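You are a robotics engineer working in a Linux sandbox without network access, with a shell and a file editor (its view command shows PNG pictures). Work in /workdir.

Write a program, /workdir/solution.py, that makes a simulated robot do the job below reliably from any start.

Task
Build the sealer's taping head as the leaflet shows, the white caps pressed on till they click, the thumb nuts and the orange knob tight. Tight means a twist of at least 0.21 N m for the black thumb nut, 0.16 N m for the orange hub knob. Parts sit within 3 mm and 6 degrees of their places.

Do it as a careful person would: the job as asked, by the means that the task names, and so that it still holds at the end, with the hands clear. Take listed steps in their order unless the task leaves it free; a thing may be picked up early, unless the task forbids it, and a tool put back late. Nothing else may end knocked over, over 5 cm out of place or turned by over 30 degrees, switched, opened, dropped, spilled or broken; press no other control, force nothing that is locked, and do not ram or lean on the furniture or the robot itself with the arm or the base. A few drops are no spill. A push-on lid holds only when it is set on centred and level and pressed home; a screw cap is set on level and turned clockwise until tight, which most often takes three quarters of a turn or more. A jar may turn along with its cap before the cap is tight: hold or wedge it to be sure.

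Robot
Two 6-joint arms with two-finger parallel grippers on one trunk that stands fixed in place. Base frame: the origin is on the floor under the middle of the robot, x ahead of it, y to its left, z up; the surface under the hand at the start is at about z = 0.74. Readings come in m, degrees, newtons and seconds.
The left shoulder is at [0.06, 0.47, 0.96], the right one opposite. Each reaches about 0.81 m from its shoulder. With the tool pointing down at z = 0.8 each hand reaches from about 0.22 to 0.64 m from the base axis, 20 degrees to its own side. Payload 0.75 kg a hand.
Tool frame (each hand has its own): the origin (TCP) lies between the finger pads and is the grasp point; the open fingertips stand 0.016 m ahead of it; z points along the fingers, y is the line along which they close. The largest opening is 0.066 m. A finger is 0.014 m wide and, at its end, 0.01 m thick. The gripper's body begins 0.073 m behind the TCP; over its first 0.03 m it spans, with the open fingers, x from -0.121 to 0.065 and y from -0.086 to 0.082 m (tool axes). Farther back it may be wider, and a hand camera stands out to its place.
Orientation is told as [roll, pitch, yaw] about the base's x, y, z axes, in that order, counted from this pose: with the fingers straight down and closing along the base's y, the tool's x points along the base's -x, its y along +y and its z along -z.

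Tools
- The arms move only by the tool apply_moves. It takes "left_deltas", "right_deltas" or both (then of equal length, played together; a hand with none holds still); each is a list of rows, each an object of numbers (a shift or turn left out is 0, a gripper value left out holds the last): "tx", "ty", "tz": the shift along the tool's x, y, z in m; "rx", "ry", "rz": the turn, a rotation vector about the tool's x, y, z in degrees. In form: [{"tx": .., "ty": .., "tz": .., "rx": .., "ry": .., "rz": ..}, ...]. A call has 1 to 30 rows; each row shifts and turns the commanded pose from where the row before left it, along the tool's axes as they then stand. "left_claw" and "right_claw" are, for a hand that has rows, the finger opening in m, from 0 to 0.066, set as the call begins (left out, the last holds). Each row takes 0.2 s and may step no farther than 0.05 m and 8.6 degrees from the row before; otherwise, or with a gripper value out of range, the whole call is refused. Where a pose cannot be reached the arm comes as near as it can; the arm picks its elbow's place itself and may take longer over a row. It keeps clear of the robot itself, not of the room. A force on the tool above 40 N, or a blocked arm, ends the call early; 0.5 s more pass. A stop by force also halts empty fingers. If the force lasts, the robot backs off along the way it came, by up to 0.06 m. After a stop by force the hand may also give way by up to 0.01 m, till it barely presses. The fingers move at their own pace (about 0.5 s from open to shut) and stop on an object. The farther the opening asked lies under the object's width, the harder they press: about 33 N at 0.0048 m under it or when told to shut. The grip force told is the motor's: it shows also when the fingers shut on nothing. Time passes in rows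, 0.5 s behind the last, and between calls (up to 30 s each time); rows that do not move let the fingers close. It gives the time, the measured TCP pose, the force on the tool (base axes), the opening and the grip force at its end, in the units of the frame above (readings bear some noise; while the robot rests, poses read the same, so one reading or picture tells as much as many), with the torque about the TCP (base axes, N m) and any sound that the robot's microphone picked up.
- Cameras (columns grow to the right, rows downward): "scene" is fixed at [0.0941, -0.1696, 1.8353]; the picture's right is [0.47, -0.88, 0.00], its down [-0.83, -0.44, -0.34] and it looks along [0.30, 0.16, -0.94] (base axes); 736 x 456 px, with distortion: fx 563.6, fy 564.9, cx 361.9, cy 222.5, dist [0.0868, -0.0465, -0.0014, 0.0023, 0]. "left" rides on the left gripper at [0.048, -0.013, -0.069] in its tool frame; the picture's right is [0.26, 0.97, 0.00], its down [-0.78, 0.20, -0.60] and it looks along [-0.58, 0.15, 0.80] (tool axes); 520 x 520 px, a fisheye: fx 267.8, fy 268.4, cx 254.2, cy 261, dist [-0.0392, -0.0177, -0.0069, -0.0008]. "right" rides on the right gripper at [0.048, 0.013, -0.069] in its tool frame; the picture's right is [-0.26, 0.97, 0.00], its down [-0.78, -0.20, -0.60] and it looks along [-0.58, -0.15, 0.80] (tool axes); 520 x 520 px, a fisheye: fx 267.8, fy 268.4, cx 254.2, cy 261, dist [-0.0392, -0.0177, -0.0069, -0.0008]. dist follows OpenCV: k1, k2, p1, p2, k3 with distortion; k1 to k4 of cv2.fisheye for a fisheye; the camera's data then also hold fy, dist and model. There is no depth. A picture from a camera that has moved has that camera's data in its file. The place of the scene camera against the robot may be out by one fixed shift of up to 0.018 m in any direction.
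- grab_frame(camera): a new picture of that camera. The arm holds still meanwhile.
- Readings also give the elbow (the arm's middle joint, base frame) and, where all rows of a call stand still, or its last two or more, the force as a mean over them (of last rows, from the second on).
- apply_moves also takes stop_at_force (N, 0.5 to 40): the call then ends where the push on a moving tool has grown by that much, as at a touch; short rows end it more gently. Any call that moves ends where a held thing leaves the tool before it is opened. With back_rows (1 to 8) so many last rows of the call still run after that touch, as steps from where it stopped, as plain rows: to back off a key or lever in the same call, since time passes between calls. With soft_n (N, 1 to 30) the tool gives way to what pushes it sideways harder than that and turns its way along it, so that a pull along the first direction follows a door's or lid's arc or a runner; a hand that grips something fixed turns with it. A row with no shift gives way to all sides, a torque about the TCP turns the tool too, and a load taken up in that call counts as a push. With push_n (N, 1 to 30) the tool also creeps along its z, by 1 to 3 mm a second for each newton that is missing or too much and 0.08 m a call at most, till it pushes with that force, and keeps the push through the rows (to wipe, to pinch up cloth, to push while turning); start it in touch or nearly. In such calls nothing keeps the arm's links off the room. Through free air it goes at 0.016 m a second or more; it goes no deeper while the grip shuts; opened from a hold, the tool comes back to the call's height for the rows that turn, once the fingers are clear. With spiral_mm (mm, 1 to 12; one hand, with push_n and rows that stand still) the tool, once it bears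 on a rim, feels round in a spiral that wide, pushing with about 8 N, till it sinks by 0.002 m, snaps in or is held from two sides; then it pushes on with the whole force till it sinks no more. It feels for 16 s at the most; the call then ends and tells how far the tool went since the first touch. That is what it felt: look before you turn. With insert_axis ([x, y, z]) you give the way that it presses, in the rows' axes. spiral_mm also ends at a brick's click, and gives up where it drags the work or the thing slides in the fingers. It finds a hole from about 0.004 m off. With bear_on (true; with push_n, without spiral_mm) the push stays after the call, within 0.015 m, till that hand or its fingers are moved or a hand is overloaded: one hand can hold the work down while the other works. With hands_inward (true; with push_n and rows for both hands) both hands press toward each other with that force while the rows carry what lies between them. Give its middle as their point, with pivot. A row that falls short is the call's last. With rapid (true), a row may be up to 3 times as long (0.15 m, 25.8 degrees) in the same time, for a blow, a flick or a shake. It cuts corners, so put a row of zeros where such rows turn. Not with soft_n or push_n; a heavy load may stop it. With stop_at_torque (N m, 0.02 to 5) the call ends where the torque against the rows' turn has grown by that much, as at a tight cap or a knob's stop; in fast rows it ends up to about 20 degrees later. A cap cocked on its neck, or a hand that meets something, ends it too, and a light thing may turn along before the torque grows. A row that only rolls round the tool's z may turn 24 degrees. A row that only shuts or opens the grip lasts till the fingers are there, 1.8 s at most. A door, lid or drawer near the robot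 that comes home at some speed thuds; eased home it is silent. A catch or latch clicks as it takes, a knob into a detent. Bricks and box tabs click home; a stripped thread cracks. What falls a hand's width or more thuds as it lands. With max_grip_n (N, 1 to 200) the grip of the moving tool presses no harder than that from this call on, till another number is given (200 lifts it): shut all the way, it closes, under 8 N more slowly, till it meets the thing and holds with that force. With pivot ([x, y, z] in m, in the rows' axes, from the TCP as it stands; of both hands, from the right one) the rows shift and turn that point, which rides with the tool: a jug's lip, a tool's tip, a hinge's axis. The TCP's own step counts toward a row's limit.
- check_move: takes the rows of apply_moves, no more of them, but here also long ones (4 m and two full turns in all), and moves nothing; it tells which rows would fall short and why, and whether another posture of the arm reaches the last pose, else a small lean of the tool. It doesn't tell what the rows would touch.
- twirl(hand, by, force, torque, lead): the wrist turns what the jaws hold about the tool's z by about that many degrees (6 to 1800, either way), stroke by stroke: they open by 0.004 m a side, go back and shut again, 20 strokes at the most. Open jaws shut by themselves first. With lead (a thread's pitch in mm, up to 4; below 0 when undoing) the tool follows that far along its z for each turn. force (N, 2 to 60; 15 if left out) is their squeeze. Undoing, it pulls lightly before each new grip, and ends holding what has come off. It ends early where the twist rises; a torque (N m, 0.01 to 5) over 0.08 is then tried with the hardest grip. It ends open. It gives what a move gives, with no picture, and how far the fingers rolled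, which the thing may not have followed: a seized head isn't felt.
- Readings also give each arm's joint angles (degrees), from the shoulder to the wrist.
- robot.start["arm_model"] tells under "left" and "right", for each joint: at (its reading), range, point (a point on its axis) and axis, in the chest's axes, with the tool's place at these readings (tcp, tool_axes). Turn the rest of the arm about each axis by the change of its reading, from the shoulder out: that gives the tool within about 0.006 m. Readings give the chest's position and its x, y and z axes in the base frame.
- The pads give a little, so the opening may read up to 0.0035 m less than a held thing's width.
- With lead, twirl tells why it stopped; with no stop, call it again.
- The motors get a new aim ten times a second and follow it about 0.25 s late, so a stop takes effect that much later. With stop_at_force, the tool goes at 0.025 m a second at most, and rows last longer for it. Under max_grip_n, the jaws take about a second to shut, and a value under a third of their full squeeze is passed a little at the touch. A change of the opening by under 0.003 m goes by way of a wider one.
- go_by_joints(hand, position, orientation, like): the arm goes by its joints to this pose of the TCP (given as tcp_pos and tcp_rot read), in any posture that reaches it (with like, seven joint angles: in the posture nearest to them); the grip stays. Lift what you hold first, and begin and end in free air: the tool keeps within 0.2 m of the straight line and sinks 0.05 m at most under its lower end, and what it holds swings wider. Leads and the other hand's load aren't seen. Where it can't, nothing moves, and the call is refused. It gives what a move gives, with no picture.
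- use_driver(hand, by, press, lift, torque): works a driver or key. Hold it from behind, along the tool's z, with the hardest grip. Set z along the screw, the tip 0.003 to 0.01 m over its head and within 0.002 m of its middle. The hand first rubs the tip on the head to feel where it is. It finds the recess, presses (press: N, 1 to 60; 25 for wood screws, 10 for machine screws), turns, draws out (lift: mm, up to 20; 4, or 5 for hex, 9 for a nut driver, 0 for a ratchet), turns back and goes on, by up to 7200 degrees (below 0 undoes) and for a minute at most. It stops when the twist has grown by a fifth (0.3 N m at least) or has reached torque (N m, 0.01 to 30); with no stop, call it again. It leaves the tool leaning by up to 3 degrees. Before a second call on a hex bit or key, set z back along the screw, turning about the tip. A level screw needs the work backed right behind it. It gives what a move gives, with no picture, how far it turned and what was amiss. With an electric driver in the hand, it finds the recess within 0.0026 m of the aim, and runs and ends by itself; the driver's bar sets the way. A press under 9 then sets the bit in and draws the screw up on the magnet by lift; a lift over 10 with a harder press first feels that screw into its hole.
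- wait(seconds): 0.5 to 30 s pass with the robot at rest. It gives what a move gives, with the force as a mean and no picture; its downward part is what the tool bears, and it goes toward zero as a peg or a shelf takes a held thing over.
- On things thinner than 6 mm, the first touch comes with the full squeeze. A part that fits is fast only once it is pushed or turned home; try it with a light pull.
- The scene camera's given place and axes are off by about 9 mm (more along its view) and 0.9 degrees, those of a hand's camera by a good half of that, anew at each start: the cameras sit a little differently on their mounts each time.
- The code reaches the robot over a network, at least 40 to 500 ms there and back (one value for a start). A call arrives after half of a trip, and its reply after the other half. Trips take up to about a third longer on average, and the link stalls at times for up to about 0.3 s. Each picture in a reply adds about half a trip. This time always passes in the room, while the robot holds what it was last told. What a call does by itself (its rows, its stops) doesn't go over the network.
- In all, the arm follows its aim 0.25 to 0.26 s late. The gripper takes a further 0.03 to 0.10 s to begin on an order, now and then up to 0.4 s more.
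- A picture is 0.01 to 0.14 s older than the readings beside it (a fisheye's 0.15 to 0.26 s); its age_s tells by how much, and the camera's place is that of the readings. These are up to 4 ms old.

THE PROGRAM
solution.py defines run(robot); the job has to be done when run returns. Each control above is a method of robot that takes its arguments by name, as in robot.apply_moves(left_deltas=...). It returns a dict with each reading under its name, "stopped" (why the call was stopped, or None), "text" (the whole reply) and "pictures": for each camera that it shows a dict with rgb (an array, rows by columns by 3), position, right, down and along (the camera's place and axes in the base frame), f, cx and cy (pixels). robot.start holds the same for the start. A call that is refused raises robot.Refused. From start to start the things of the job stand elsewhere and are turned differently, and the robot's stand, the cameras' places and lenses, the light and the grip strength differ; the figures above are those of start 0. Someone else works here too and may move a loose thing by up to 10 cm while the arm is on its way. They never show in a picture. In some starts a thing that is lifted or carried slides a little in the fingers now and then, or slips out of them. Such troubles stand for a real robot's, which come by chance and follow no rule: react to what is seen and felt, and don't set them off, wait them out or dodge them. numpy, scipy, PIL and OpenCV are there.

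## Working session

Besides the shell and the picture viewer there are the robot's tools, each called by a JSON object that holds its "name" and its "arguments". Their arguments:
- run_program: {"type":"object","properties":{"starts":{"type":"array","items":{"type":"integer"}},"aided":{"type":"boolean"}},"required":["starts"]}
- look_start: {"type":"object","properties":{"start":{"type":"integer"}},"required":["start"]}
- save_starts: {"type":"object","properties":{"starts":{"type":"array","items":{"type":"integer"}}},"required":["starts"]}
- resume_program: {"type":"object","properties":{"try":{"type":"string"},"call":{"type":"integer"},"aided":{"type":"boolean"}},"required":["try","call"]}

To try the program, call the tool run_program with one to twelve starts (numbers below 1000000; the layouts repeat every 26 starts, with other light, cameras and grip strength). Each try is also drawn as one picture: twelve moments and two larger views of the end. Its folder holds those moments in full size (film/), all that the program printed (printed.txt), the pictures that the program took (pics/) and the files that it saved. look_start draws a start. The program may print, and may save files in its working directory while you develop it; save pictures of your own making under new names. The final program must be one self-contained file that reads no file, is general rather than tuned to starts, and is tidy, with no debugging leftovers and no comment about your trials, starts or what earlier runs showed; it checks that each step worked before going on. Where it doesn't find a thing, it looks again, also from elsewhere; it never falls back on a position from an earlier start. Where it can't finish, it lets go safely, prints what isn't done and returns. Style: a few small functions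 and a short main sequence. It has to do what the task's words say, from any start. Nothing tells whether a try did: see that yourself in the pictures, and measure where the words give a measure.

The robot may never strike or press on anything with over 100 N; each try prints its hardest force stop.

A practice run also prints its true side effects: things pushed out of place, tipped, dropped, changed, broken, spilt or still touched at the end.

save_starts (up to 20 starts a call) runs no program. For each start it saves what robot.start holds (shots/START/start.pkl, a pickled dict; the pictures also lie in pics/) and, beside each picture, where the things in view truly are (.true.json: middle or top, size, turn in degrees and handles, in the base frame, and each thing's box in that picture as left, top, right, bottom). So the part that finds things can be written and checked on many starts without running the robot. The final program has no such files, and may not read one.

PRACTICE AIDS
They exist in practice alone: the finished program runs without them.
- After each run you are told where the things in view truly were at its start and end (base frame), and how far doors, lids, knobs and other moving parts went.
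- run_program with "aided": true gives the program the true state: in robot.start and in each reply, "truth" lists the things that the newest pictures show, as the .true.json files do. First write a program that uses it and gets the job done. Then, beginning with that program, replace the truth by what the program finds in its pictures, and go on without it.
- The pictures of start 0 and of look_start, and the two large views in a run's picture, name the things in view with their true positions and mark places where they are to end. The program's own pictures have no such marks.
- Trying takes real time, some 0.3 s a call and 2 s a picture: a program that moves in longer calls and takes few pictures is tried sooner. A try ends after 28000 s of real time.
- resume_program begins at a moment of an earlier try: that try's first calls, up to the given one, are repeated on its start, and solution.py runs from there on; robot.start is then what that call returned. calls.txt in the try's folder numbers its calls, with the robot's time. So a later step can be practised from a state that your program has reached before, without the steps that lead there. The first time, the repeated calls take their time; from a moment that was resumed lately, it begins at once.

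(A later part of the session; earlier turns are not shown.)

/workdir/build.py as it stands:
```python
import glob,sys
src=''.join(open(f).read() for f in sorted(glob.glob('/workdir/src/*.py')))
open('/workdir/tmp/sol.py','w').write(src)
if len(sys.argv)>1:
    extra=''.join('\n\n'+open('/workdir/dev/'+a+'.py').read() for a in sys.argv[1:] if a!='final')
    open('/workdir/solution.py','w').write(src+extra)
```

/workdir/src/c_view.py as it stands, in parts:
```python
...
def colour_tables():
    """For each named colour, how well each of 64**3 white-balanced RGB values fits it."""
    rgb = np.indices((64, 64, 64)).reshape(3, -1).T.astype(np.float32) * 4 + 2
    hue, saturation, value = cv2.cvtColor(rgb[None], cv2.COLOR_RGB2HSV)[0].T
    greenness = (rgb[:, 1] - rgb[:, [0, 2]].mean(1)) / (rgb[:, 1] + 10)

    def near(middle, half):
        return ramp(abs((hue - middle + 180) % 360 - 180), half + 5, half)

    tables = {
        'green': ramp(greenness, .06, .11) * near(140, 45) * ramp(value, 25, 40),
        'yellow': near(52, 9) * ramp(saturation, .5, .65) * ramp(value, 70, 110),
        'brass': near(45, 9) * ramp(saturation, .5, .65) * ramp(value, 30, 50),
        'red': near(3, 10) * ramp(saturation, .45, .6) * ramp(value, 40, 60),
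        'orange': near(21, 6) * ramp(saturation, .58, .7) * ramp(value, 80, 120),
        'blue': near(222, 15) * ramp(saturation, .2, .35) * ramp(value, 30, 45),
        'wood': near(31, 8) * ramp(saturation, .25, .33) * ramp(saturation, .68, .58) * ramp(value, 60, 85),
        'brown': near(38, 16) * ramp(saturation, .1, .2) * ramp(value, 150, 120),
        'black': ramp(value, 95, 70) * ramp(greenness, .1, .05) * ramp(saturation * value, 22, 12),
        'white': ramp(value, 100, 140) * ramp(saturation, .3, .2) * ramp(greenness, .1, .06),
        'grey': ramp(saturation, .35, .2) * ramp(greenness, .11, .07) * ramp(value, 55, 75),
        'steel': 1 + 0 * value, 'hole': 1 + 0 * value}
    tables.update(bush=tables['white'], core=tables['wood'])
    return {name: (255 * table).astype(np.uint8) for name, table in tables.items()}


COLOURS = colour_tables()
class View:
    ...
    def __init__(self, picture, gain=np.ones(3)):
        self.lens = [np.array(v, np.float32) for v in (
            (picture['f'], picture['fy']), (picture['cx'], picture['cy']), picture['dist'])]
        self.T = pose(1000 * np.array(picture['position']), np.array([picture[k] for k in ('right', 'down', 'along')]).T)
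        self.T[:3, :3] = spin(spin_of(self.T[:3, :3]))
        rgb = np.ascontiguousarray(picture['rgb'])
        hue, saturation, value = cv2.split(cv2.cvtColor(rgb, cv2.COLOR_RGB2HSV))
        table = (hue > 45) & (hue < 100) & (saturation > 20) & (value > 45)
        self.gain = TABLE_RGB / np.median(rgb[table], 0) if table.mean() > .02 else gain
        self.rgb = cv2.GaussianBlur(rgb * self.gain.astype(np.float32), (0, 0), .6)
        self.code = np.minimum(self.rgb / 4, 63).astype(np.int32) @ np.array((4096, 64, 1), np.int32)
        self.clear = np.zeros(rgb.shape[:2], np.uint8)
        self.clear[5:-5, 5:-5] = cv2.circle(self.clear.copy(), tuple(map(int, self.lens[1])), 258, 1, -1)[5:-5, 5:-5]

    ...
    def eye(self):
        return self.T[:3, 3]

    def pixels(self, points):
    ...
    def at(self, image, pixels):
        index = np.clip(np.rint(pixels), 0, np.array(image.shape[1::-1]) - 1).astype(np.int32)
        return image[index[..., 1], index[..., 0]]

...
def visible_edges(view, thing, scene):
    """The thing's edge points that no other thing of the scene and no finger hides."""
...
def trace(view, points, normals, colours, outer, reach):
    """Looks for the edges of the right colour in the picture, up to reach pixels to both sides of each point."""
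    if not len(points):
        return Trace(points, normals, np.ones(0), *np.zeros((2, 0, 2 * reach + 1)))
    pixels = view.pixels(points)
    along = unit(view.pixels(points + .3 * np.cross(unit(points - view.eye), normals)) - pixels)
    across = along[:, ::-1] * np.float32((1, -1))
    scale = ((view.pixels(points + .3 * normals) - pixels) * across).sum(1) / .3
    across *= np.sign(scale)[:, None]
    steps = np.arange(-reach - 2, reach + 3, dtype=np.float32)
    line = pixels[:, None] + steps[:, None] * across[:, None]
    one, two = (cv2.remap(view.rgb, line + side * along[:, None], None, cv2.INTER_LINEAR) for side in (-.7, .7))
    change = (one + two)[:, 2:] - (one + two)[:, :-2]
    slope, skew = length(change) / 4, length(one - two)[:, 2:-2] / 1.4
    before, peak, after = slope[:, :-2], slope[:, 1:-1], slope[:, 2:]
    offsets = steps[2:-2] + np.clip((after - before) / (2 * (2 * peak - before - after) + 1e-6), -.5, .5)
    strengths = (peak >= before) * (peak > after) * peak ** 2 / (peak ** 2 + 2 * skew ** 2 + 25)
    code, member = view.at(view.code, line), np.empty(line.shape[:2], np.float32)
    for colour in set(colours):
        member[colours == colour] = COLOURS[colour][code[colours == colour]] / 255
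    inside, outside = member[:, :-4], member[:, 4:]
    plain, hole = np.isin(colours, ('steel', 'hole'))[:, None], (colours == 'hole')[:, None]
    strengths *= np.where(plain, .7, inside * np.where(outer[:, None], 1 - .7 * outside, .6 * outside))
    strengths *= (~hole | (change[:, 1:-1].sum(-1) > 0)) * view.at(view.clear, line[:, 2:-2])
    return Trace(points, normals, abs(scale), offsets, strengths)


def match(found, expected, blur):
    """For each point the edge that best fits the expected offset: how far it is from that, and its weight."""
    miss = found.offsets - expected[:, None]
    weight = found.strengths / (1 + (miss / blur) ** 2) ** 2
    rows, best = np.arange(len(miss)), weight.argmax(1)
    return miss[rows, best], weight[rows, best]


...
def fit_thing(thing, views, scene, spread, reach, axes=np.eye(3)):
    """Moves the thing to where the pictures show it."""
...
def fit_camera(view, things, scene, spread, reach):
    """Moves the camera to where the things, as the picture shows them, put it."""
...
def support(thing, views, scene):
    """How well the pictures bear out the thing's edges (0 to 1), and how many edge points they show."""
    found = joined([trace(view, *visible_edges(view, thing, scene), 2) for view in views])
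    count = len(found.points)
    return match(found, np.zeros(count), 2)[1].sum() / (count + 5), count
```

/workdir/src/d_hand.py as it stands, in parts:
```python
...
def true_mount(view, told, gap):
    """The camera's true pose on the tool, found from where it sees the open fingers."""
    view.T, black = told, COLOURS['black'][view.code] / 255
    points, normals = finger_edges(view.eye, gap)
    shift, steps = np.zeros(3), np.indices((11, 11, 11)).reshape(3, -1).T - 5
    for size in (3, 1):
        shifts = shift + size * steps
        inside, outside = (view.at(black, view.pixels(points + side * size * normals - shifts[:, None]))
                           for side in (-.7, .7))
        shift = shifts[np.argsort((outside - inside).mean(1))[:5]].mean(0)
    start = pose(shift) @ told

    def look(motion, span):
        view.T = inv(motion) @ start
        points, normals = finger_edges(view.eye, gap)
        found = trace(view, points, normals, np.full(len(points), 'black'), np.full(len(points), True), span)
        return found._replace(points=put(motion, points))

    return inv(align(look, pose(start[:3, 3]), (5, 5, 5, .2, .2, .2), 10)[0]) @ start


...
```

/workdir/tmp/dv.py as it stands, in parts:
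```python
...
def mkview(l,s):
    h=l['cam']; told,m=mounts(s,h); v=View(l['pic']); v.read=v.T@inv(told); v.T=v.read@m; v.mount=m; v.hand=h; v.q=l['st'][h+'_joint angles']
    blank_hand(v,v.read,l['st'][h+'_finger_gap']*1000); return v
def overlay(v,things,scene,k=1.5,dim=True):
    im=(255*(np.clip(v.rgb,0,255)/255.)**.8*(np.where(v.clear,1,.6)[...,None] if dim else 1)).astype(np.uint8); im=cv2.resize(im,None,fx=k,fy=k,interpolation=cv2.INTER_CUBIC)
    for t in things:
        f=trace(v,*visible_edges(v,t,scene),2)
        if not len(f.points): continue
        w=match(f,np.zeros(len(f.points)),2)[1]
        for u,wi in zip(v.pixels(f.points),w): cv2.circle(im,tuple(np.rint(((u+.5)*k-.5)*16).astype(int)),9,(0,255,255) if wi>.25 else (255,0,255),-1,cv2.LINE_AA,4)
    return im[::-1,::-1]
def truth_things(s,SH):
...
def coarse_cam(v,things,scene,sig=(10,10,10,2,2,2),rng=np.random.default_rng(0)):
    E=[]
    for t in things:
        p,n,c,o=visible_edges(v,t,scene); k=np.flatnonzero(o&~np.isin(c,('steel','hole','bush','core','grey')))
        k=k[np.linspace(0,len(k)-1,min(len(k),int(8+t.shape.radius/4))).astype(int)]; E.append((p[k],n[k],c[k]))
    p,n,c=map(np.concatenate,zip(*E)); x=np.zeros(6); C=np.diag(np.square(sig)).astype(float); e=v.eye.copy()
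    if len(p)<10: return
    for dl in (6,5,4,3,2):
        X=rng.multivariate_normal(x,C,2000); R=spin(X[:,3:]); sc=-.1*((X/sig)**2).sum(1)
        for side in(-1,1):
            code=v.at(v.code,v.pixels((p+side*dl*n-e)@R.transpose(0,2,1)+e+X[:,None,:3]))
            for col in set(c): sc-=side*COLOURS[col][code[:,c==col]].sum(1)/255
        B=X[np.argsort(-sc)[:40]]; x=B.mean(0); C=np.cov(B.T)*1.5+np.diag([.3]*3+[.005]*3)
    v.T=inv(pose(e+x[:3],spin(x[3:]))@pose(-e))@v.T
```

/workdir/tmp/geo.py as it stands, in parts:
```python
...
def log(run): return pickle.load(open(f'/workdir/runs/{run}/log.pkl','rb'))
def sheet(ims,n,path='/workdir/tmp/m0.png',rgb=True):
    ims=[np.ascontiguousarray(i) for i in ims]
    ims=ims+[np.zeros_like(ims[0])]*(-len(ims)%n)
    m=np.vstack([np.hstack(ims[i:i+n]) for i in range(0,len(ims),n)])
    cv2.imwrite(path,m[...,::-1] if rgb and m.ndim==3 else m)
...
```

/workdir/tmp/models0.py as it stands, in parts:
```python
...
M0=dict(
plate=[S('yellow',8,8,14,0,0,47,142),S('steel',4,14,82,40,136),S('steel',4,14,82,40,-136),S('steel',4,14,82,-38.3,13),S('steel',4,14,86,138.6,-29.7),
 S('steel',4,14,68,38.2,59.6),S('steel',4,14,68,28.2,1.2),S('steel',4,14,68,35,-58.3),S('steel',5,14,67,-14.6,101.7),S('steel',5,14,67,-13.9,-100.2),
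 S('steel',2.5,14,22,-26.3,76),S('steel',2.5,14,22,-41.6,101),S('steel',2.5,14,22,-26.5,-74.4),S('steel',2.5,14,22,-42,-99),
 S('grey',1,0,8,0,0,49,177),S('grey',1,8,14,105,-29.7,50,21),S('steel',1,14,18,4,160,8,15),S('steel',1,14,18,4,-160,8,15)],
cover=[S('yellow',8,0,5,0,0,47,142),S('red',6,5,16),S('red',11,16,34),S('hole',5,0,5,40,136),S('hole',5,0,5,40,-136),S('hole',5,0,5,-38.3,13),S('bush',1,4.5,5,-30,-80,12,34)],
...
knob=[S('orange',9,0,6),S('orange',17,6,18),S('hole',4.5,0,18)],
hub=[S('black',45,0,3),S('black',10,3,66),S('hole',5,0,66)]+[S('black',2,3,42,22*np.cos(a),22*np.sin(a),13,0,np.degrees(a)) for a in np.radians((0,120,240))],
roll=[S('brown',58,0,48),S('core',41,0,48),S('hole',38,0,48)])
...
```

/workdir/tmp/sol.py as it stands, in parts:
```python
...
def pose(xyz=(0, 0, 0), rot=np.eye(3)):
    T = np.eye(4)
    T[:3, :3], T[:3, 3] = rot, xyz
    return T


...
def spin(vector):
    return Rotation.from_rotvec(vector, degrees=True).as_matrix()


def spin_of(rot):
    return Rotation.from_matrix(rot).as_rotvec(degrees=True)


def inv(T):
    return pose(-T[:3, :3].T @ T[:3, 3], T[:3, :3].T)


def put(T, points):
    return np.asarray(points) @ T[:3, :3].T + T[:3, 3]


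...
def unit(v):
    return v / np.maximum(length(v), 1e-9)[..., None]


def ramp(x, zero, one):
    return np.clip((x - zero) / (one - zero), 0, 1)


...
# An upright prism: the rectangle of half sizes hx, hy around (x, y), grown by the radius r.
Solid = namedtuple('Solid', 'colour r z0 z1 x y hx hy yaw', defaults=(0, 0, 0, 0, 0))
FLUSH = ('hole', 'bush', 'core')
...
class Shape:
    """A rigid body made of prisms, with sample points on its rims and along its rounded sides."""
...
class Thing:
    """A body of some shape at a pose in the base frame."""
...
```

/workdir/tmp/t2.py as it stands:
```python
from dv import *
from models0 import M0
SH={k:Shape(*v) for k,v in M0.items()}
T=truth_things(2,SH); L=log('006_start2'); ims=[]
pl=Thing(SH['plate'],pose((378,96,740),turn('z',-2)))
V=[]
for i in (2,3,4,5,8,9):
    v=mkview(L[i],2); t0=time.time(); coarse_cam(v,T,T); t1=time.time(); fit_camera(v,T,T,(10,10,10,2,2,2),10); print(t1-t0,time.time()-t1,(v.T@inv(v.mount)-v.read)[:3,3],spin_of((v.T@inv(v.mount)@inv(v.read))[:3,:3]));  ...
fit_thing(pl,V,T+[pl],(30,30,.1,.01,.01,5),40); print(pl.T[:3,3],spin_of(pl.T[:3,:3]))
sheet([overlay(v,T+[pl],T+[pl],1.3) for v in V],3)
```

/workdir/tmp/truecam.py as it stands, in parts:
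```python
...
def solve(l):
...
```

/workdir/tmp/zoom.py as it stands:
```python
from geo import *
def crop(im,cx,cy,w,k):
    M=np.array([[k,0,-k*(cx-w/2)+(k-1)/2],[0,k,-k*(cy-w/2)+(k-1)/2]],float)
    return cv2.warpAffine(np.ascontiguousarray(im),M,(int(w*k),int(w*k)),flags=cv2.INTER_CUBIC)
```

View /workdir/tmp/m0.png

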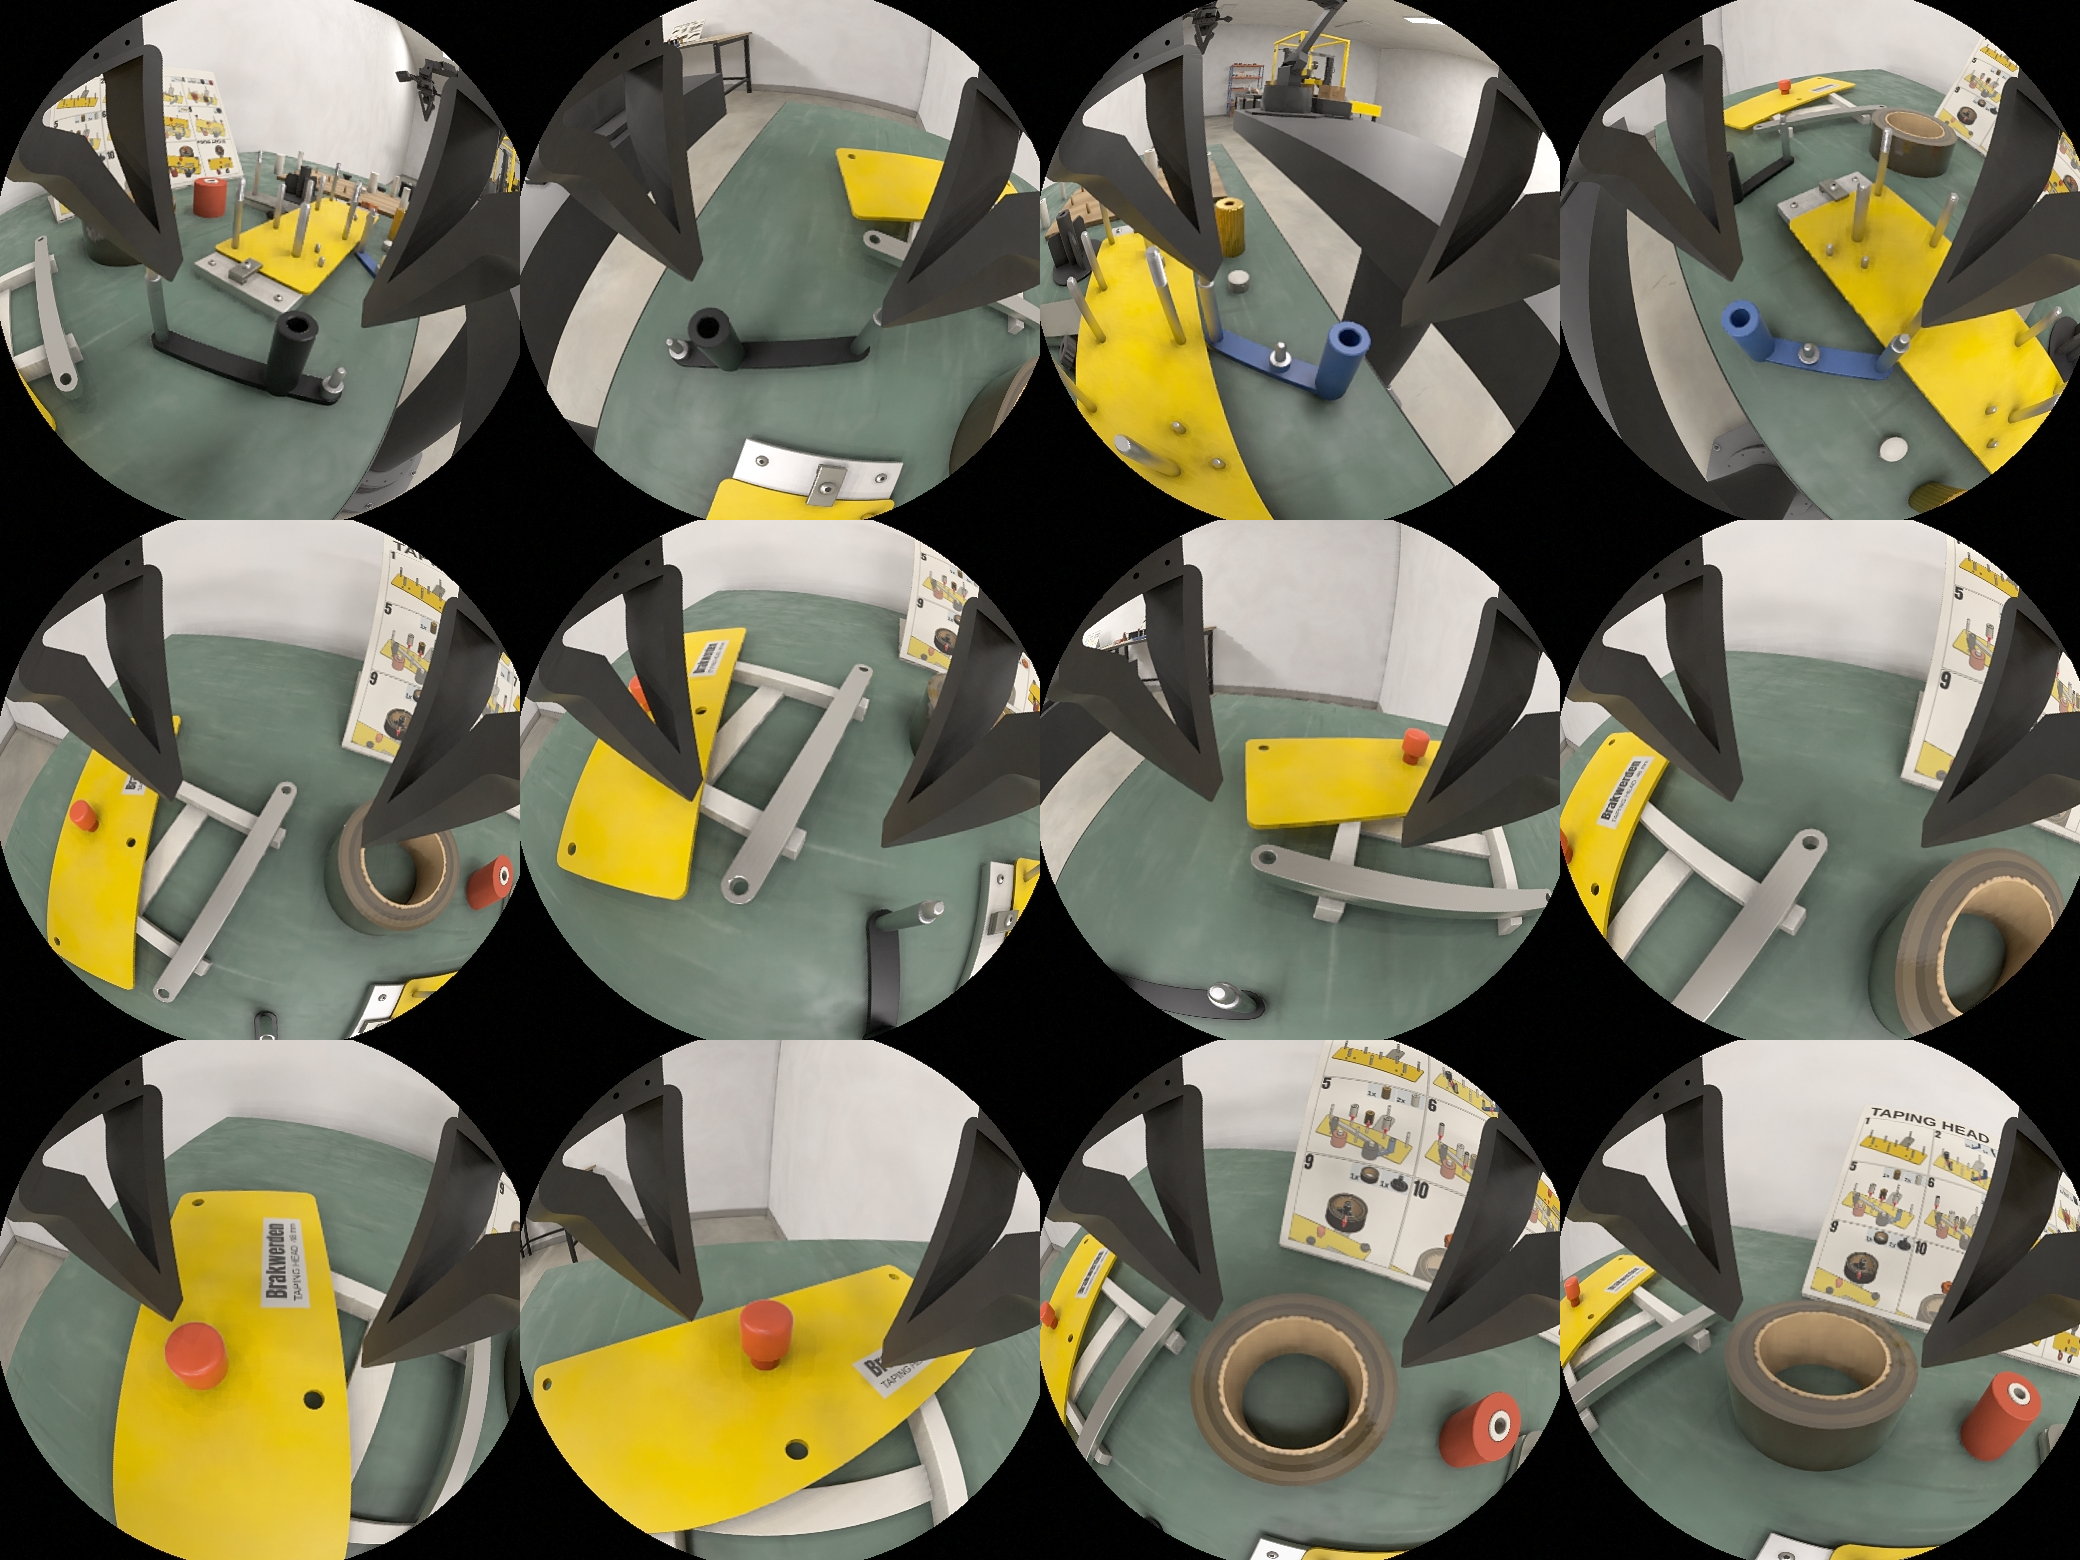

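```bash
cd /workdir; python3 - <<'E'
import re
s=open('src/c_view.py').read()
s=s.replace("""    tables.update(bush=tables['white'], core=tables['wood'])
    return {name: (255 * table).astype(np.uint8) for name, table in tables.items()}""","""    return dict(tables, bush=tables['white'], core=tables['wood'])""")
s=s.replace("COLOURS[colour][code[colours == colour]] / 255","COLOURS[colour][code[colours == colour]]")
open('src/c_view.py','w').write(s)
s=open('src/d_hand.py').read().replace("COLOURS['black'][view.code] / 255","COLOURS['black'][view.code]"); open('src/d_hand.py','w').write(s)
s=open('tmp/dv.py').read().replace(".sum(1)/255",".sum(1)"); open('tmp/dv.py','w').write(s)
E
python3 build.py; cd tmp; rm m0.png; python3 t2.py
```

```text
0.2840573787689209 0.04449963569641113 [-2.11  8.04 -1.99] [-0.47  0.53  2.66]
0.41043853759765625 0.05573320388793945 [-0.94  8.18 -0.39] [-0.13  0.73  2.63]
0.19124102592468262 0.03418755531311035 [-4.35  1.52  1.3 ] [-0.54  1.33  1.71]
0.17271685600280762 0.02626347541809082 [-1.03 -6.82 -2.58] [-0.4   0.97  1.33]
0.12260580062866211 0.024939537048339844 [-2.05 -0.41  4.07] [ 3.45  0.76 -2.87]
0.27978992462158203 0.03929257392883301 [-4.34  2.3   3.19] [ 2.66  2.14 -2.  ]
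[379.76  99.37 740.19] [ 0.   -0.   -0.06]
```

View /workdir/tmp/m0.png

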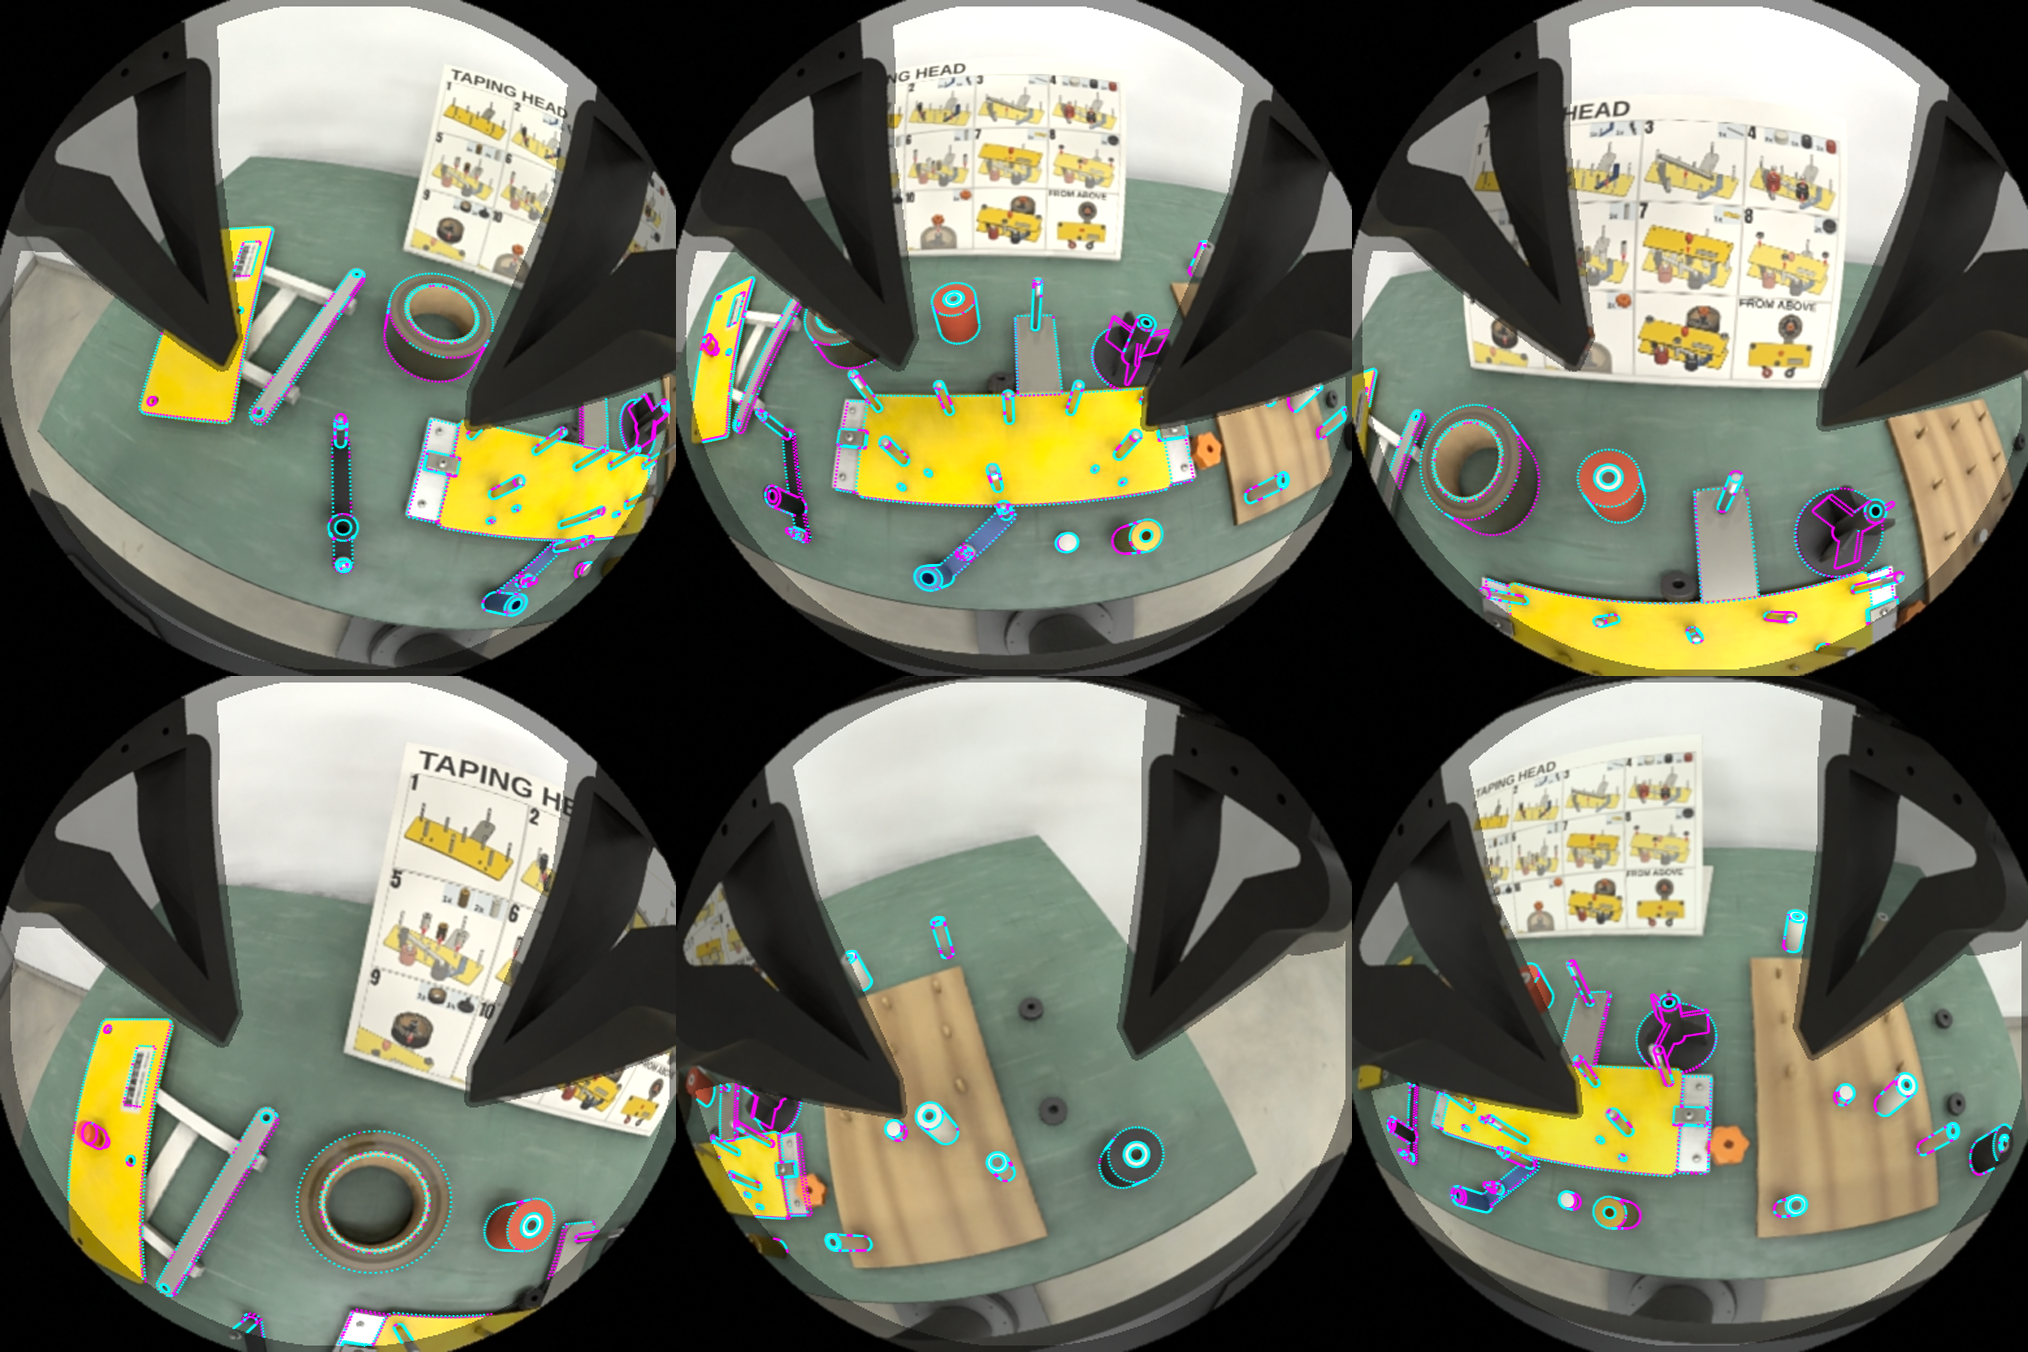

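```bash
cd /workdir; python3 - <<'E'
s=open('src/c_view.py').read()
s=s.replace("258, 1, -1","270, 1, -1")
s=s.replace("'brass': near(45, 9) * ramp(saturation, .5, .65) * ramp(value, 30, 50)","'brass': near(48, 14) * ramp(saturation, .45, .6) * ramp(value, 25, 40)")
s=s.replace("'brown': near(38, 16) * ramp(saturation, .1, .2) * ramp(value, 150, 120)","'brown': near(45, 30) * ramp(saturation, .08, .16) * ramp(value, 150, 120)")
open('src/c_view.py','w').write(s)
E
python3 build.py; cd tmp; sed -i 's/np.radians((0,120,240))/np.radians((60,180,300))/' models0.py
cat > ba2.py <<'E'
from dv import *
def vis(view,thing,scene):
    sh=thing.shape; keep=sh.colours; sh.colours=np.arange(len(keep))
    p,n,own,o=visible_edges(view,thing,scene); sh.colours=keep
    return p,n,own,o
def bundle(scenes,M,spans,fixed=(),free_shape=True):
    """scenes: list of (things, views)"""
    kinds=list(M); off={}; n=0
    for k in kinds: off[k]=n; n+=7*len(M[k])
    ns=n; base=np.concatenate([[(s.r,s.z0,s.z1,s.x,s.y,s.hx,s.hy) for s in M[k]] for k in kinds]).astype(float).ravel(); cur=base.copy()
    pr=np.full(ns,1/2.**2 if free_shape else 1e8)
    for k in kinds:
        for j,s in enumerate(M[k]):
            o=off[k]+7*j
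            if s.hx==0: pr[o+5]=1e8
            if s.hy==0: pr[o+6]=1e8
            if s.x==0 and s.y==0: pr[o+3:o+5]=1e8
            if s.y==0: pr[o+4]=1e8
            if s.z0==0: pr[o+1]=1e8
    for k,j,f in fixed: pr[off[k]+7*j+'r z0 z1 x y hx hy'.split().index(f)]=1e8
    for T,V in scenes:
        for t in T: t.ix=n; n+=6; t.x=np.zeros(6); t.T0=t.T.copy()
    for span in spans:
        H=np.zeros((n,n)); g=np.zeros(n); back=[]; stat={k:[0,0,0] for k in kinds}
        for T,V in scenes:
            for v in V:
                Hc=np.diag([1/100]*3+[1/4]*3); gc=np.zeros(6); B=np.zeros((n,6))
                for t in T:
                    p,N,own,o=vis(v,t,T)
                    if len(p)<5: continue
                    f=trace(v,p,N,t.shape.colours[own],o,span); m,w=match(f,np.zeros(len(p)),span*.6)
                    w=w*np.clip(f.scale,0,1.5)**2
                    st=stat[t.kind]; st[0]+=w.sum(); st[1]+=(w*m*m).sum(); st[2]+=(np.clip(f.scale,0,1.5)**2).sum()
                    pl=put(inv(t.T),p); nl=N@t.T[:3,:3]; F=t.shape.frames[own]; sz=t.shape.sizes[own]
                    q=np.einsum('nji,nj->ni',F[:,:3,:3],pl-F[:,:3,3]); nq=np.einsum('nji,nj->ni',F[:,:3,:3],nl)
                    out=np.sign(q[:,:2])*np.maximum(abs(q[:,:2])-sz[:,3:5],0); rad=unit(out)
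                    Js=np.c_[(rad*nq[:,:2]).sum(1),nl[:,2]*(abs(q[:,2]-sz[:,1])<.01),nl[:,2]*(abs(q[:,2]-sz[:,2])<.01),nl[:,:2],np.sign(out)*nq[:,:2]]
                    K=len(t.shape.solids); J=np.zeros((len(p),K,7)); J[np.arange(len(p)),own]=Js
                    J=np.c_[J.reshape(len(p),-1),N,np.radians(np.cross(p-t.T[:3,3],N))]*f.scale[:,None]
                    Jc=-np.c_[N,np.radians(np.cross(p-v.eye,N))]*f.scale[:,None]
                    ix=np.r_[off[t.kind]:off[t.kind]+7*K,t.ix:t.ix+6]
                    H[np.ix_(ix,ix)]+=J.T*w@J; g[ix]+=J.T*w@m; B[ix]+=J.T*w@Jc; Hc+=Jc.T*w@Jc; gc+=Jc.T*w@m
                Hi=np.linalg.inv(Hc); ix=np.flatnonzero(abs(B).sum(1)); B=B[ix]
                H[np.ix_(ix,ix)]-=B@Hi@B.T; g[ix]-=B@Hi@gc; back.append((v,Hi,gc,ix,B))
        P=np.r_[pr,np.zeros(n-ns)]; X=np.r_[cur-base,np.zeros(n-ns)]
        for T,V in scenes:
            for t in T: P[t.ix:t.ix+6]=1/np.square(getattr(t,'sig',(.15,.15,.05,.03,.03,30 if t.kind=='hub' else .3))); X[t.ix:t.ix+6]=t.x
        d=np.linalg.solve(H+np.diag(P),g-P*X); cur+=d[:ns]
        for v,Hi,gc,ix,B in back:
            c=Hi@(gc-B.T@d[ix]); v.T=pose(v.eye+c[:3],spin(c[3:])@v.T[:3,:3])
        for k in kinds: M[k]=[s._replace(**dict(zip('r z0 z1 x y hx hy'.split(),np.round(cur[off[k]+7*j:][:7],3).tolist()))) for j,s in enumerate(M[k])]
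        SH={k:Shape(*M[k]) for k in kinds}
        for T,V in scenes:
            for t in T: t.x+=d[t.ix:t.ix+6]; t.T=pose(t.T0[:3,3]+t.x[:3],spin(t.x[3:])@t.T0[:3,:3]); t.shape=SH[t.kind]
    print(' '.join('%s %.2f/%.2f'%(k,a/c,np.sqrt(b/a)) for k,(a,b,c) in stat.items() if a))
def show(M,kinds=None):
    for k in kinds or M: print(k,' | '.join(s.colour+' '+' '.join('%.1f'%x for x in s[1:(8 if s.hx or s.hy else 6 if s.x or s.y else 4)]) for s in M[k]))
def find_plate(T,V,SH,s):
    best=None
    pl=Thing(SH['plate'],np.eye(4)); pl.kind='plate'; pl.sig=(20,20,.02,.02,.02,5)
    g=np.stack(np.meshgrid(np.arange(300,560,5),np.arange(-250,200,5),[754]),-1).reshape(-1,3)
    y=sum(COLOURS['yellow'][v.at(v.code,v.pixels(g))]*v.at(v.clear,v.pixels(g)) for v in V)/(.01+sum(v.at(v.clear,v.pixels(g))*1. for v in V))
    y=y.reshape(-1,52); b=cv2.blur(y,(22,60),borderType=cv2.BORDER_CONSTANT); c=g[b.argmax()]
    pl.T=pose((c[0],c[1],740)); fit_thing(pl,V,T+[pl],(30,30,.1,.01,.01,8),40); return pl
E
cat > t3.py <<'E'
from ba2 import *
from models0 import M0
M=dict(M0); SH={k:Shape(*v) for k,v in M.items()}; scenes=[]
for s in (2,6):
    T=truth_things(s,SH); V=[mkview(l,s) for l in log(f'006_start{s}')[1:]]
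    for v in V: coarse_cam(v,T,T); fit_camera(v,T,T,(10,10,10,2,2,2),10)
    pl=find_plate(T,V[1:4]+V[7:10],SH,s); T.append(pl); print(pl.T[:3,3],spin_of(pl.T[:3,:3]))
    V+=[mkview(l,s) for l in log(f'007_start{s}')]
    for v in V:
        v.T=v.read@v.mount; coarse_cam(v,T,T); fit_camera(v,T,T,(10,10,10,2,2,2),10)
    sc=[(lambda a:(a[:,0]*a[:,1]).sum()/a[:,1].sum())(np.array([support(t,[v],T) for t in T])) for v in V]; print(np.array(sc))
    scenes.append((T,[v for v,c in zip(V,sc) if c>.2]))
FIX=[('cover',0,'hx'),('cover',0,'hy'),('cover',0,'r')]
bundle(scenes,M,(6,5,4,4,3,3),FIX); bundle(scenes,M,(3,3,2,2),FIX); show(M)
for T,V in scenes: print(T[-1].T[:3,3],spin_of(T[-1].T[:3,:3]),[(t.kind,t.x[5]) for t in T if t.kind=='hub'])
pickle.dump((M,scenes),open('/tmp/ba.pkl','wb'))
E
time python3 t3.py
```

```text
[380.73  54.93 740.03] [ 0.    0.   -0.07]
[0.33 0.29 0.3  0.26 0.4  0.43 0.44 0.36 0.29 0.27 0.34 0.53 0.26 0.25 0.23 0.23 0.28 0.23 0.26 0.26 0.26 0.29 0.31 0.25 0.24 0.31 0.29 0.22 0.22 0.25 0.26 0.4  0.34 0.35 0.38 0.42 0.36 0.45 0.43]
[479.87  -0.11 740.31] [ 0.   -0.   -0.13]
[0.38 0.42 0.41 0.43 0.39 0.38 0.51 0.45 0.42 0.37 0.41 0.44 0.29 0.33 0.28 0.23 0.29 0.39 0.28 0.34 0.39 0.47 0.39 0.65 0.45 0.58 0.3 ]
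plate 0.22/0.60 cover 0.50/0.35 black_arm 0.37/0.53 blue_arm 0.45/0.52 link 0.41/0.54 red_roller 0.76/0.28 black_roller 0.69/0.25 white_roller 0.57/0.34 brass_roller 0.51/0.42 tube 0.45/0.47 cap 0.48/0.39 hub 0.25/0.57 roll 0.44/0.40
plate 0.20/0.42 cover 0.48/0.27 black_arm 0.36/0.37 blue_arm 0.43/0.38 link 0.37/0.39 red_roller 0.73/0.24 black_roller 0.68/0.19 white_roller 0.55/0.26 brass_roller 0.47/0.33 tube 0.41/0.38 cap 0.46/0.24 hub 0.22/0.43 roll 0.42/0.31
plate yellow 7.9 11.7 14.7 0.0 -0.0 47.1 141.8 | steel 3.7 14.6 84.7 38.8 134.0 | steel 3.7 14.9 84.1 38.1 -133.9 | steel 3.8 14.0 84.8 -38.9 13.0 | steel 3.7 14.0 88.8 135.5 -29.9 | steel 3.3 13.9 69.3 37.6 58.2 | steel 3.9 14.7 70.6 27.1 0.0 | steel 3.9 14.0 70.2 33.2 -57.8 | steel 5.0 15.2 70.0 -15.0 100.2 | steel 4.9 14.6 69.6 -14.8 -99.7 | steel 2.0 14.1 22.9 -27.7 74.4 | steel 2.5 14.7 23.9 -43.2 99.3 | steel 2.3 14.0 23.3 -27.6 -74.2 | steel 2.4 14.0 23.3 -43.0 -98.7 | grey 1.8 -0.0 10.5 -0.0 0.0 48.2 177.9 | grey 1.2 14.9 14.6 105.9 -30.1 49.7 21.0 | steel 2.0 15.4 17.5 2.8 159.7 6.5 13.8 | steel 2.7 12.0 18.5 3.5 -159.9 5.6 12.9
cover yellow 8.0 -0.0 3.5 -0.0 -0.0 47.0 142.0 | red 2.1 7.3 16.0 | red 10.2 18.4 37.3 | hole 4.5 0.0 3.1 38.2 134.0 | hole 4.6 0.0 3.4 38.0 -133.9 | hole 4.6 0.0 3.5 -39.0 12.2 | bush 0.7 4.5 3.8 -27.1 -78.7 12.5 33.2
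black_arm black 8.9 -0.0 4.8 26.4 0.0 58.3 0.0 | black 10.8 -0.0 54.7 | hole 5.8 0.0 54.8 | steel 4.9 6.4 56.7 84.9 -0.0 | steel 2.7 57.0 64.5 85.2 0.0 | steel 6.5 12.2 15.7 -31.8 -0.0 | steel 2.2 27.4 27.6 -32.6 -0.0
blue_arm blue 8.4 0.0 5.2 42.7 0.0 42.7 0.0 | blue 10.7 -0.0 54.5 | hole 5.7 0.0 54.5 | steel 4.9 4.1 56.9 85.2 0.0 | steel 2.4 57.0 64.3 85.1 -0.0 | steel 5.3 5.3 14.6 34.2 -0.0 | steel 2.6 24.5 31.7 34.7 0.0
link grey 8.3 0.0 8.7 -0.0 0.0 103.5 -0.0 | hole 4.5 0.0 9.0 103.0 0.0 | hole 4.5 0.0 9.0 -103.0 0.0
red_roller red 23.8 0.0 47.4 | bush 10.3 0.0 48.4 | hole 5.6 0.0 48.4
black_roller black 23.9 0.0 47.4 | bush 10.4 0.0 48.3 | hole 5.5 0.0 48.4
white_roller white 11.9 0.0 52.7 | hole 4.5 0.0 52.7
brass_roller brass 13.7 0.0 51.7 | hole 4.8 0.0 52.5
tube steel 7.9 -0.0 58.5 | hole 4.4 0.0 58.6
cap white 8.9 -0.0 11.3
nut black 8.0 0.0 6.0 | black 14.0 6.0 16.0 | hole 4.5 0.0 16.0
knob orange 9.0 0.0 6.0 | orange 17.0 6.0 18.0 | hole 4.5 0.0 18.0
hub black 44.4 -0.0 3.9 | black 10.8 3.0 64.4 | hole 4.2 0.0 64.7 | black 1.6 4.4 42.3 7.3 20.4 12.3 0.0 | black 2.8 3.0 46.5 -21.0 2.7 12.0 -0.0 | black -0.2 3.0 43.3 17.2 -15.2 13.1 -0.0
roll brown 57.8 -0.0 47.7 | core 40.5 0.0 47.6 | hole 37.6 0.0 47.7
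[380.45  55.81 740.01] [0.01 0.06 0.07] [('hub', np.float64(-0.7117256672663952))]
[479.99   0.27 740.34] [ 0.06 -0.04  0.01] [('hub', np.float64(4.0588447682183055))]
real	0m44.458s
user	1m0.826s
sys	0m1.714s
```

```bash
cd /workdir/tmp; python3 - <<'E'
s=open('t3.py').read()
s=s.replace("pl=find_plate(T,V[1:4]+V[7:10],SH,s);","pl=find_plate(T,V[1:4]+V[7:10],SH,s); pl.T=pose({2:(380,100,740),6:(480,0,740)}[s]);")
s=s.replace("M=dict(M0);","""M=dict(M0); S=Solid
M['plate']=[S('yellow',8,11,15,0,0,47,142),S('steel',4,15,85,38,134),S('steel',4,15,85,38,-134),S('steel',4,15,85,-39,12),S('steel',4,15,89,135,-30),
 S('steel',4,15,70,37,58),S('steel',4,15,70,27,0),S('steel',4,15,70,33,-58),S('steel',5,15,70,-15,100),S('steel',5,15,70,-15,-100),
 S('steel',2.5,15,23,-27.6,74.3),S('steel',2.5,15,23,-43,99),S('steel',2.5,15,23,-27.6,-74.3),S('steel',2.5,15,23,-43,-99),
 S('grey',1,0,10.5,0,0,49,179),S('grey',1,8,15,105,-30,50,21),S('steel',1,15,18,3,160,7,15),S('steel',1,15,18,3,-160,7,15)]
M['cover']=[S('yellow',8,0,4,0,0,47,142),S('red',5,4,16,.1,.1),S('red',10,18,34,.1,.1),S('hole',4.5,0,4,38,134),S('hole',4.5,0,4,38,-134),S('hole',4.5,0,4,-39,12),S('bush',1,3.5,4,-27,-79,12,33)]
for c in('red','black'): M[c+'_roller']=[S(c,24,1,49),S('bush',10.3,0,50),S('hole',5.6,0,50)]
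M['hub']=M['hub'][:3]
for c,x in(('black',-32),('blue',34)): M[c+'_arm']=[S(c,9,0,5,26.5,0,58.5) if c=='black' else S(c,9,0,5,42.5,0,42.5),S(c,11,0,55),S('hole',5.8,0,55),S('steel',5,5,57,85),S('steel',2.7,57,65,85),S('steel',6,5,15,x),S('steel',3,15,30,x)]
""").replace("\n SH={k","\nSH={k")
open('t3.py','w').write(s)
E
time python3 t3.py; cat > t4.py <<'E'
from ba2 import *
M,scenes=pickle.load(open('/tmp/ba.pkl','rb'))
ims=[]
for si,vi,kind,P,w in eval(sys.argv[1]):
    T,V=scenes[si]; v=V[vi]; t=[t for t in T if t.kind==kind][0]; u=519-v.pixels(put(t.T,P)); k=400/w
    im=overlay(v,[t],T,k,False); ims.append(cv2.getRectSubPix(np.ascontiguousarray(im),(400,400),tuple(((u+.5)*k).astype(float))))
sheet(ims,4)
E
rm m0.png; python3 t4.py "[(0,24,'black_arm',(-15,0,25),130),(0,25,'black_arm',(85,0,35),130),(0,29,'blue_arm',(20,0,25),130),(0,30,'blue_arm',(85,0,35),100),(0,36,'cover',(0,0,15),130),(0,33,'link',(-103,0,5),100),(0,14,'plate',(0,140,30),220),(0,16,'plate',(120,-30,40),160),(1,12,'hub',(0,0,30),130),(1,22,'red_roller',(0,0,30),140),(1,22,'cap',(0,0,5),40),(0,19,'plate',(0,-130,40),180)]"
```

```text
[380. 100. 740.] [0. 0. 0.]
[0.44 0.46 0.46 0.47 0.49 0.5  0.53 0.5  0.44 0.45 0.43 0.53 0.45 0.44 0.42 0.47 0.45 0.41 0.45 0.43 0.48 0.43 0.41 0.38 0.33 0.38 0.48 0.38 0.41 0.42 0.4  0.43 0.41 0.41 0.47 0.55 0.39 0.5  0.48]
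[480.   0. 740.] [0. 0. 0.]
[0.46 0.47 0.45 0.5  0.47 0.48 0.52 0.46 0.46 0.44 0.46 0.46 0.43 0.41 0.43 0.27 0.28 0.42 0.35 0.45 0.45 0.51 0.44 0.65 0.45 0.58 0.37]
plate 0.50/0.43 cover 0.53/0.35 black_arm 0.39/0.49 blue_arm 0.48/0.47 link 0.41/0.53 red_roller 0.77/0.26 black_roller 0.70/0.24 white_roller 0.58/0.33 brass_roller 0.51/0.41 tube 0.45/0.47 cap 0.48/0.36 hub 0.37/0.45 roll 0.45/0.38
plate 0.46/0.33 cover 0.53/0.27 black_arm 0.37/0.36 blue_arm 0.44/0.37 link 0.37/0.39 red_roller 0.74/0.22 black_roller 0.68/0.19 white_roller 0.55/0.26 brass_roller 0.47/0.33 tube 0.41/0.38 cap 0.46/0.23 hub 0.35/0.35 roll 0.42/0.30
plate yellow 8.5 12.3 15.3 0.0 0.0 46.4 141.4 | steel 3.7 15.8 87.8 37.9 133.9 | steel 3.7 15.8 87.3 37.8 -133.9 | steel 3.7 15.5 87.2 -39.0 12.0 | steel 3.7 15.0 91.1 134.9 -30.1 | steel 3.9 15.8 71.2 36.9 58.0 | steel 4.0 15.7 71.4 26.9 -0.0 | steel 3.9 15.6 71.1 32.9 -58.0 | steel 4.8 15.5 71.4 -15.1 100.0 | steel 4.8 15.5 71.3 -15.2 -99.9 | steel 1.9 15.0 25.2 -28.0 74.4 | steel 2.1 15.1 25.4 -43.9 99.7 | steel 2.4 15.1 24.7 -28.0 -74.6 | steel 2.7 15.3 24.4 -43.2 -99.4 | grey 1.8 0.0 11.4 -0.0 -0.0 48.0 177.8 | grey 2.3 15.7 15.5 105.6 -30.1 48.5 19.7 | steel 2.5 15.8 19.9 3.0 160.6 5.6 13.2 | steel 2.1 15.8 19.9 2.9 -160.3 5.9 13.2
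cover yellow 8.0 0.0 3.6 -0.0 -0.0 47.0 142.0 | red 3.5 5.0 15.7 2.8 0.9 | red 10.8 15.5 33.3 10.3 0.2 | hole 4.6 0.0 3.5 37.9 134.1 | hole 4.6 0.0 3.4 38.1 -133.9 | hole 4.7 0.0 3.6 -39.0 12.2 | bush 1.0 3.5 3.8 -27.0 -78.9 12.2 32.8
black_arm black 8.9 -0.0 5.3 26.4 0.0 58.4 0.0 | black 10.8 0.0 55.2 | hole 5.8 0.0 55.3 | steel 4.9 6.7 57.1 85.0 -0.0 | steel 2.7 57.0 64.8 85.4 0.0 | steel 6.6 5.9 13.1 -32.0 -0.0 | steel 3.4 13.6 27.3 -31.8 -0.0
blue_arm blue 8.7 -0.0 5.4 42.4 0.0 42.4 0.0 | blue 10.7 0.0 55.2 | hole 5.7 0.0 55.2 | steel 4.9 5.3 57.0 84.9 0.0 | steel 2.4 56.6 65.1 84.8 -0.0 | steel 5.3 5.0 13.3 34.1 -0.0 | steel 2.6 13.1 28.7 35.0 0.0
link grey 8.3 0.0 8.9 0.0 0.0 103.5 -0.0 | hole 4.5 0.0 9.0 103.0 0.0 | hole 4.5 0.0 9.0 -103.0 0.0
red_roller red 23.8 1.2 48.1 | bush 10.3 0.0 49.2 | hole 5.6 0.0 49.1
black_roller black 24.0 0.8 47.6 | bush 10.5 0.0 48.5 | hole 5.5 0.0 48.7
white_roller white 11.9 0.0 53.0 | hole 4.6 0.0 53.0
brass_roller brass 13.7 0.0 52.0 | hole 4.8 0.0 52.9
tube steel 7.9 -0.0 58.9 | hole 4.4 0.0 59.0
cap white 8.9 0.0 11.6
nut black 8.0 0.0 6.0 | black 14.0 6.0 16.0 | hole 4.5 0.0 16.0
knob orange 9.0 0.0 6.0 | orange 17.0 6.0 18.0 | hole 4.5 0.0 18.0
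hub black 44.6 -0.0 4.0 | black 10.9 3.0 64.8 | hole 4.3 0.0 65.1
roll brown 57.8 -0.0 47.9 | core 40.5 0.0 47.9 | hole 37.6 0.0 47.9
[380.19  99.95 740.01] [-0.02  0.04  0.05] [('hub', np.float64(-0.0834990392075947))]
[480.14   0.18 740.01] [ 0.   -0.03 -0.03] [('hub', np.float64(0.2412319200680533))]
real	0m45.507s
user	1m2.668s
sys	0m1.438s
```

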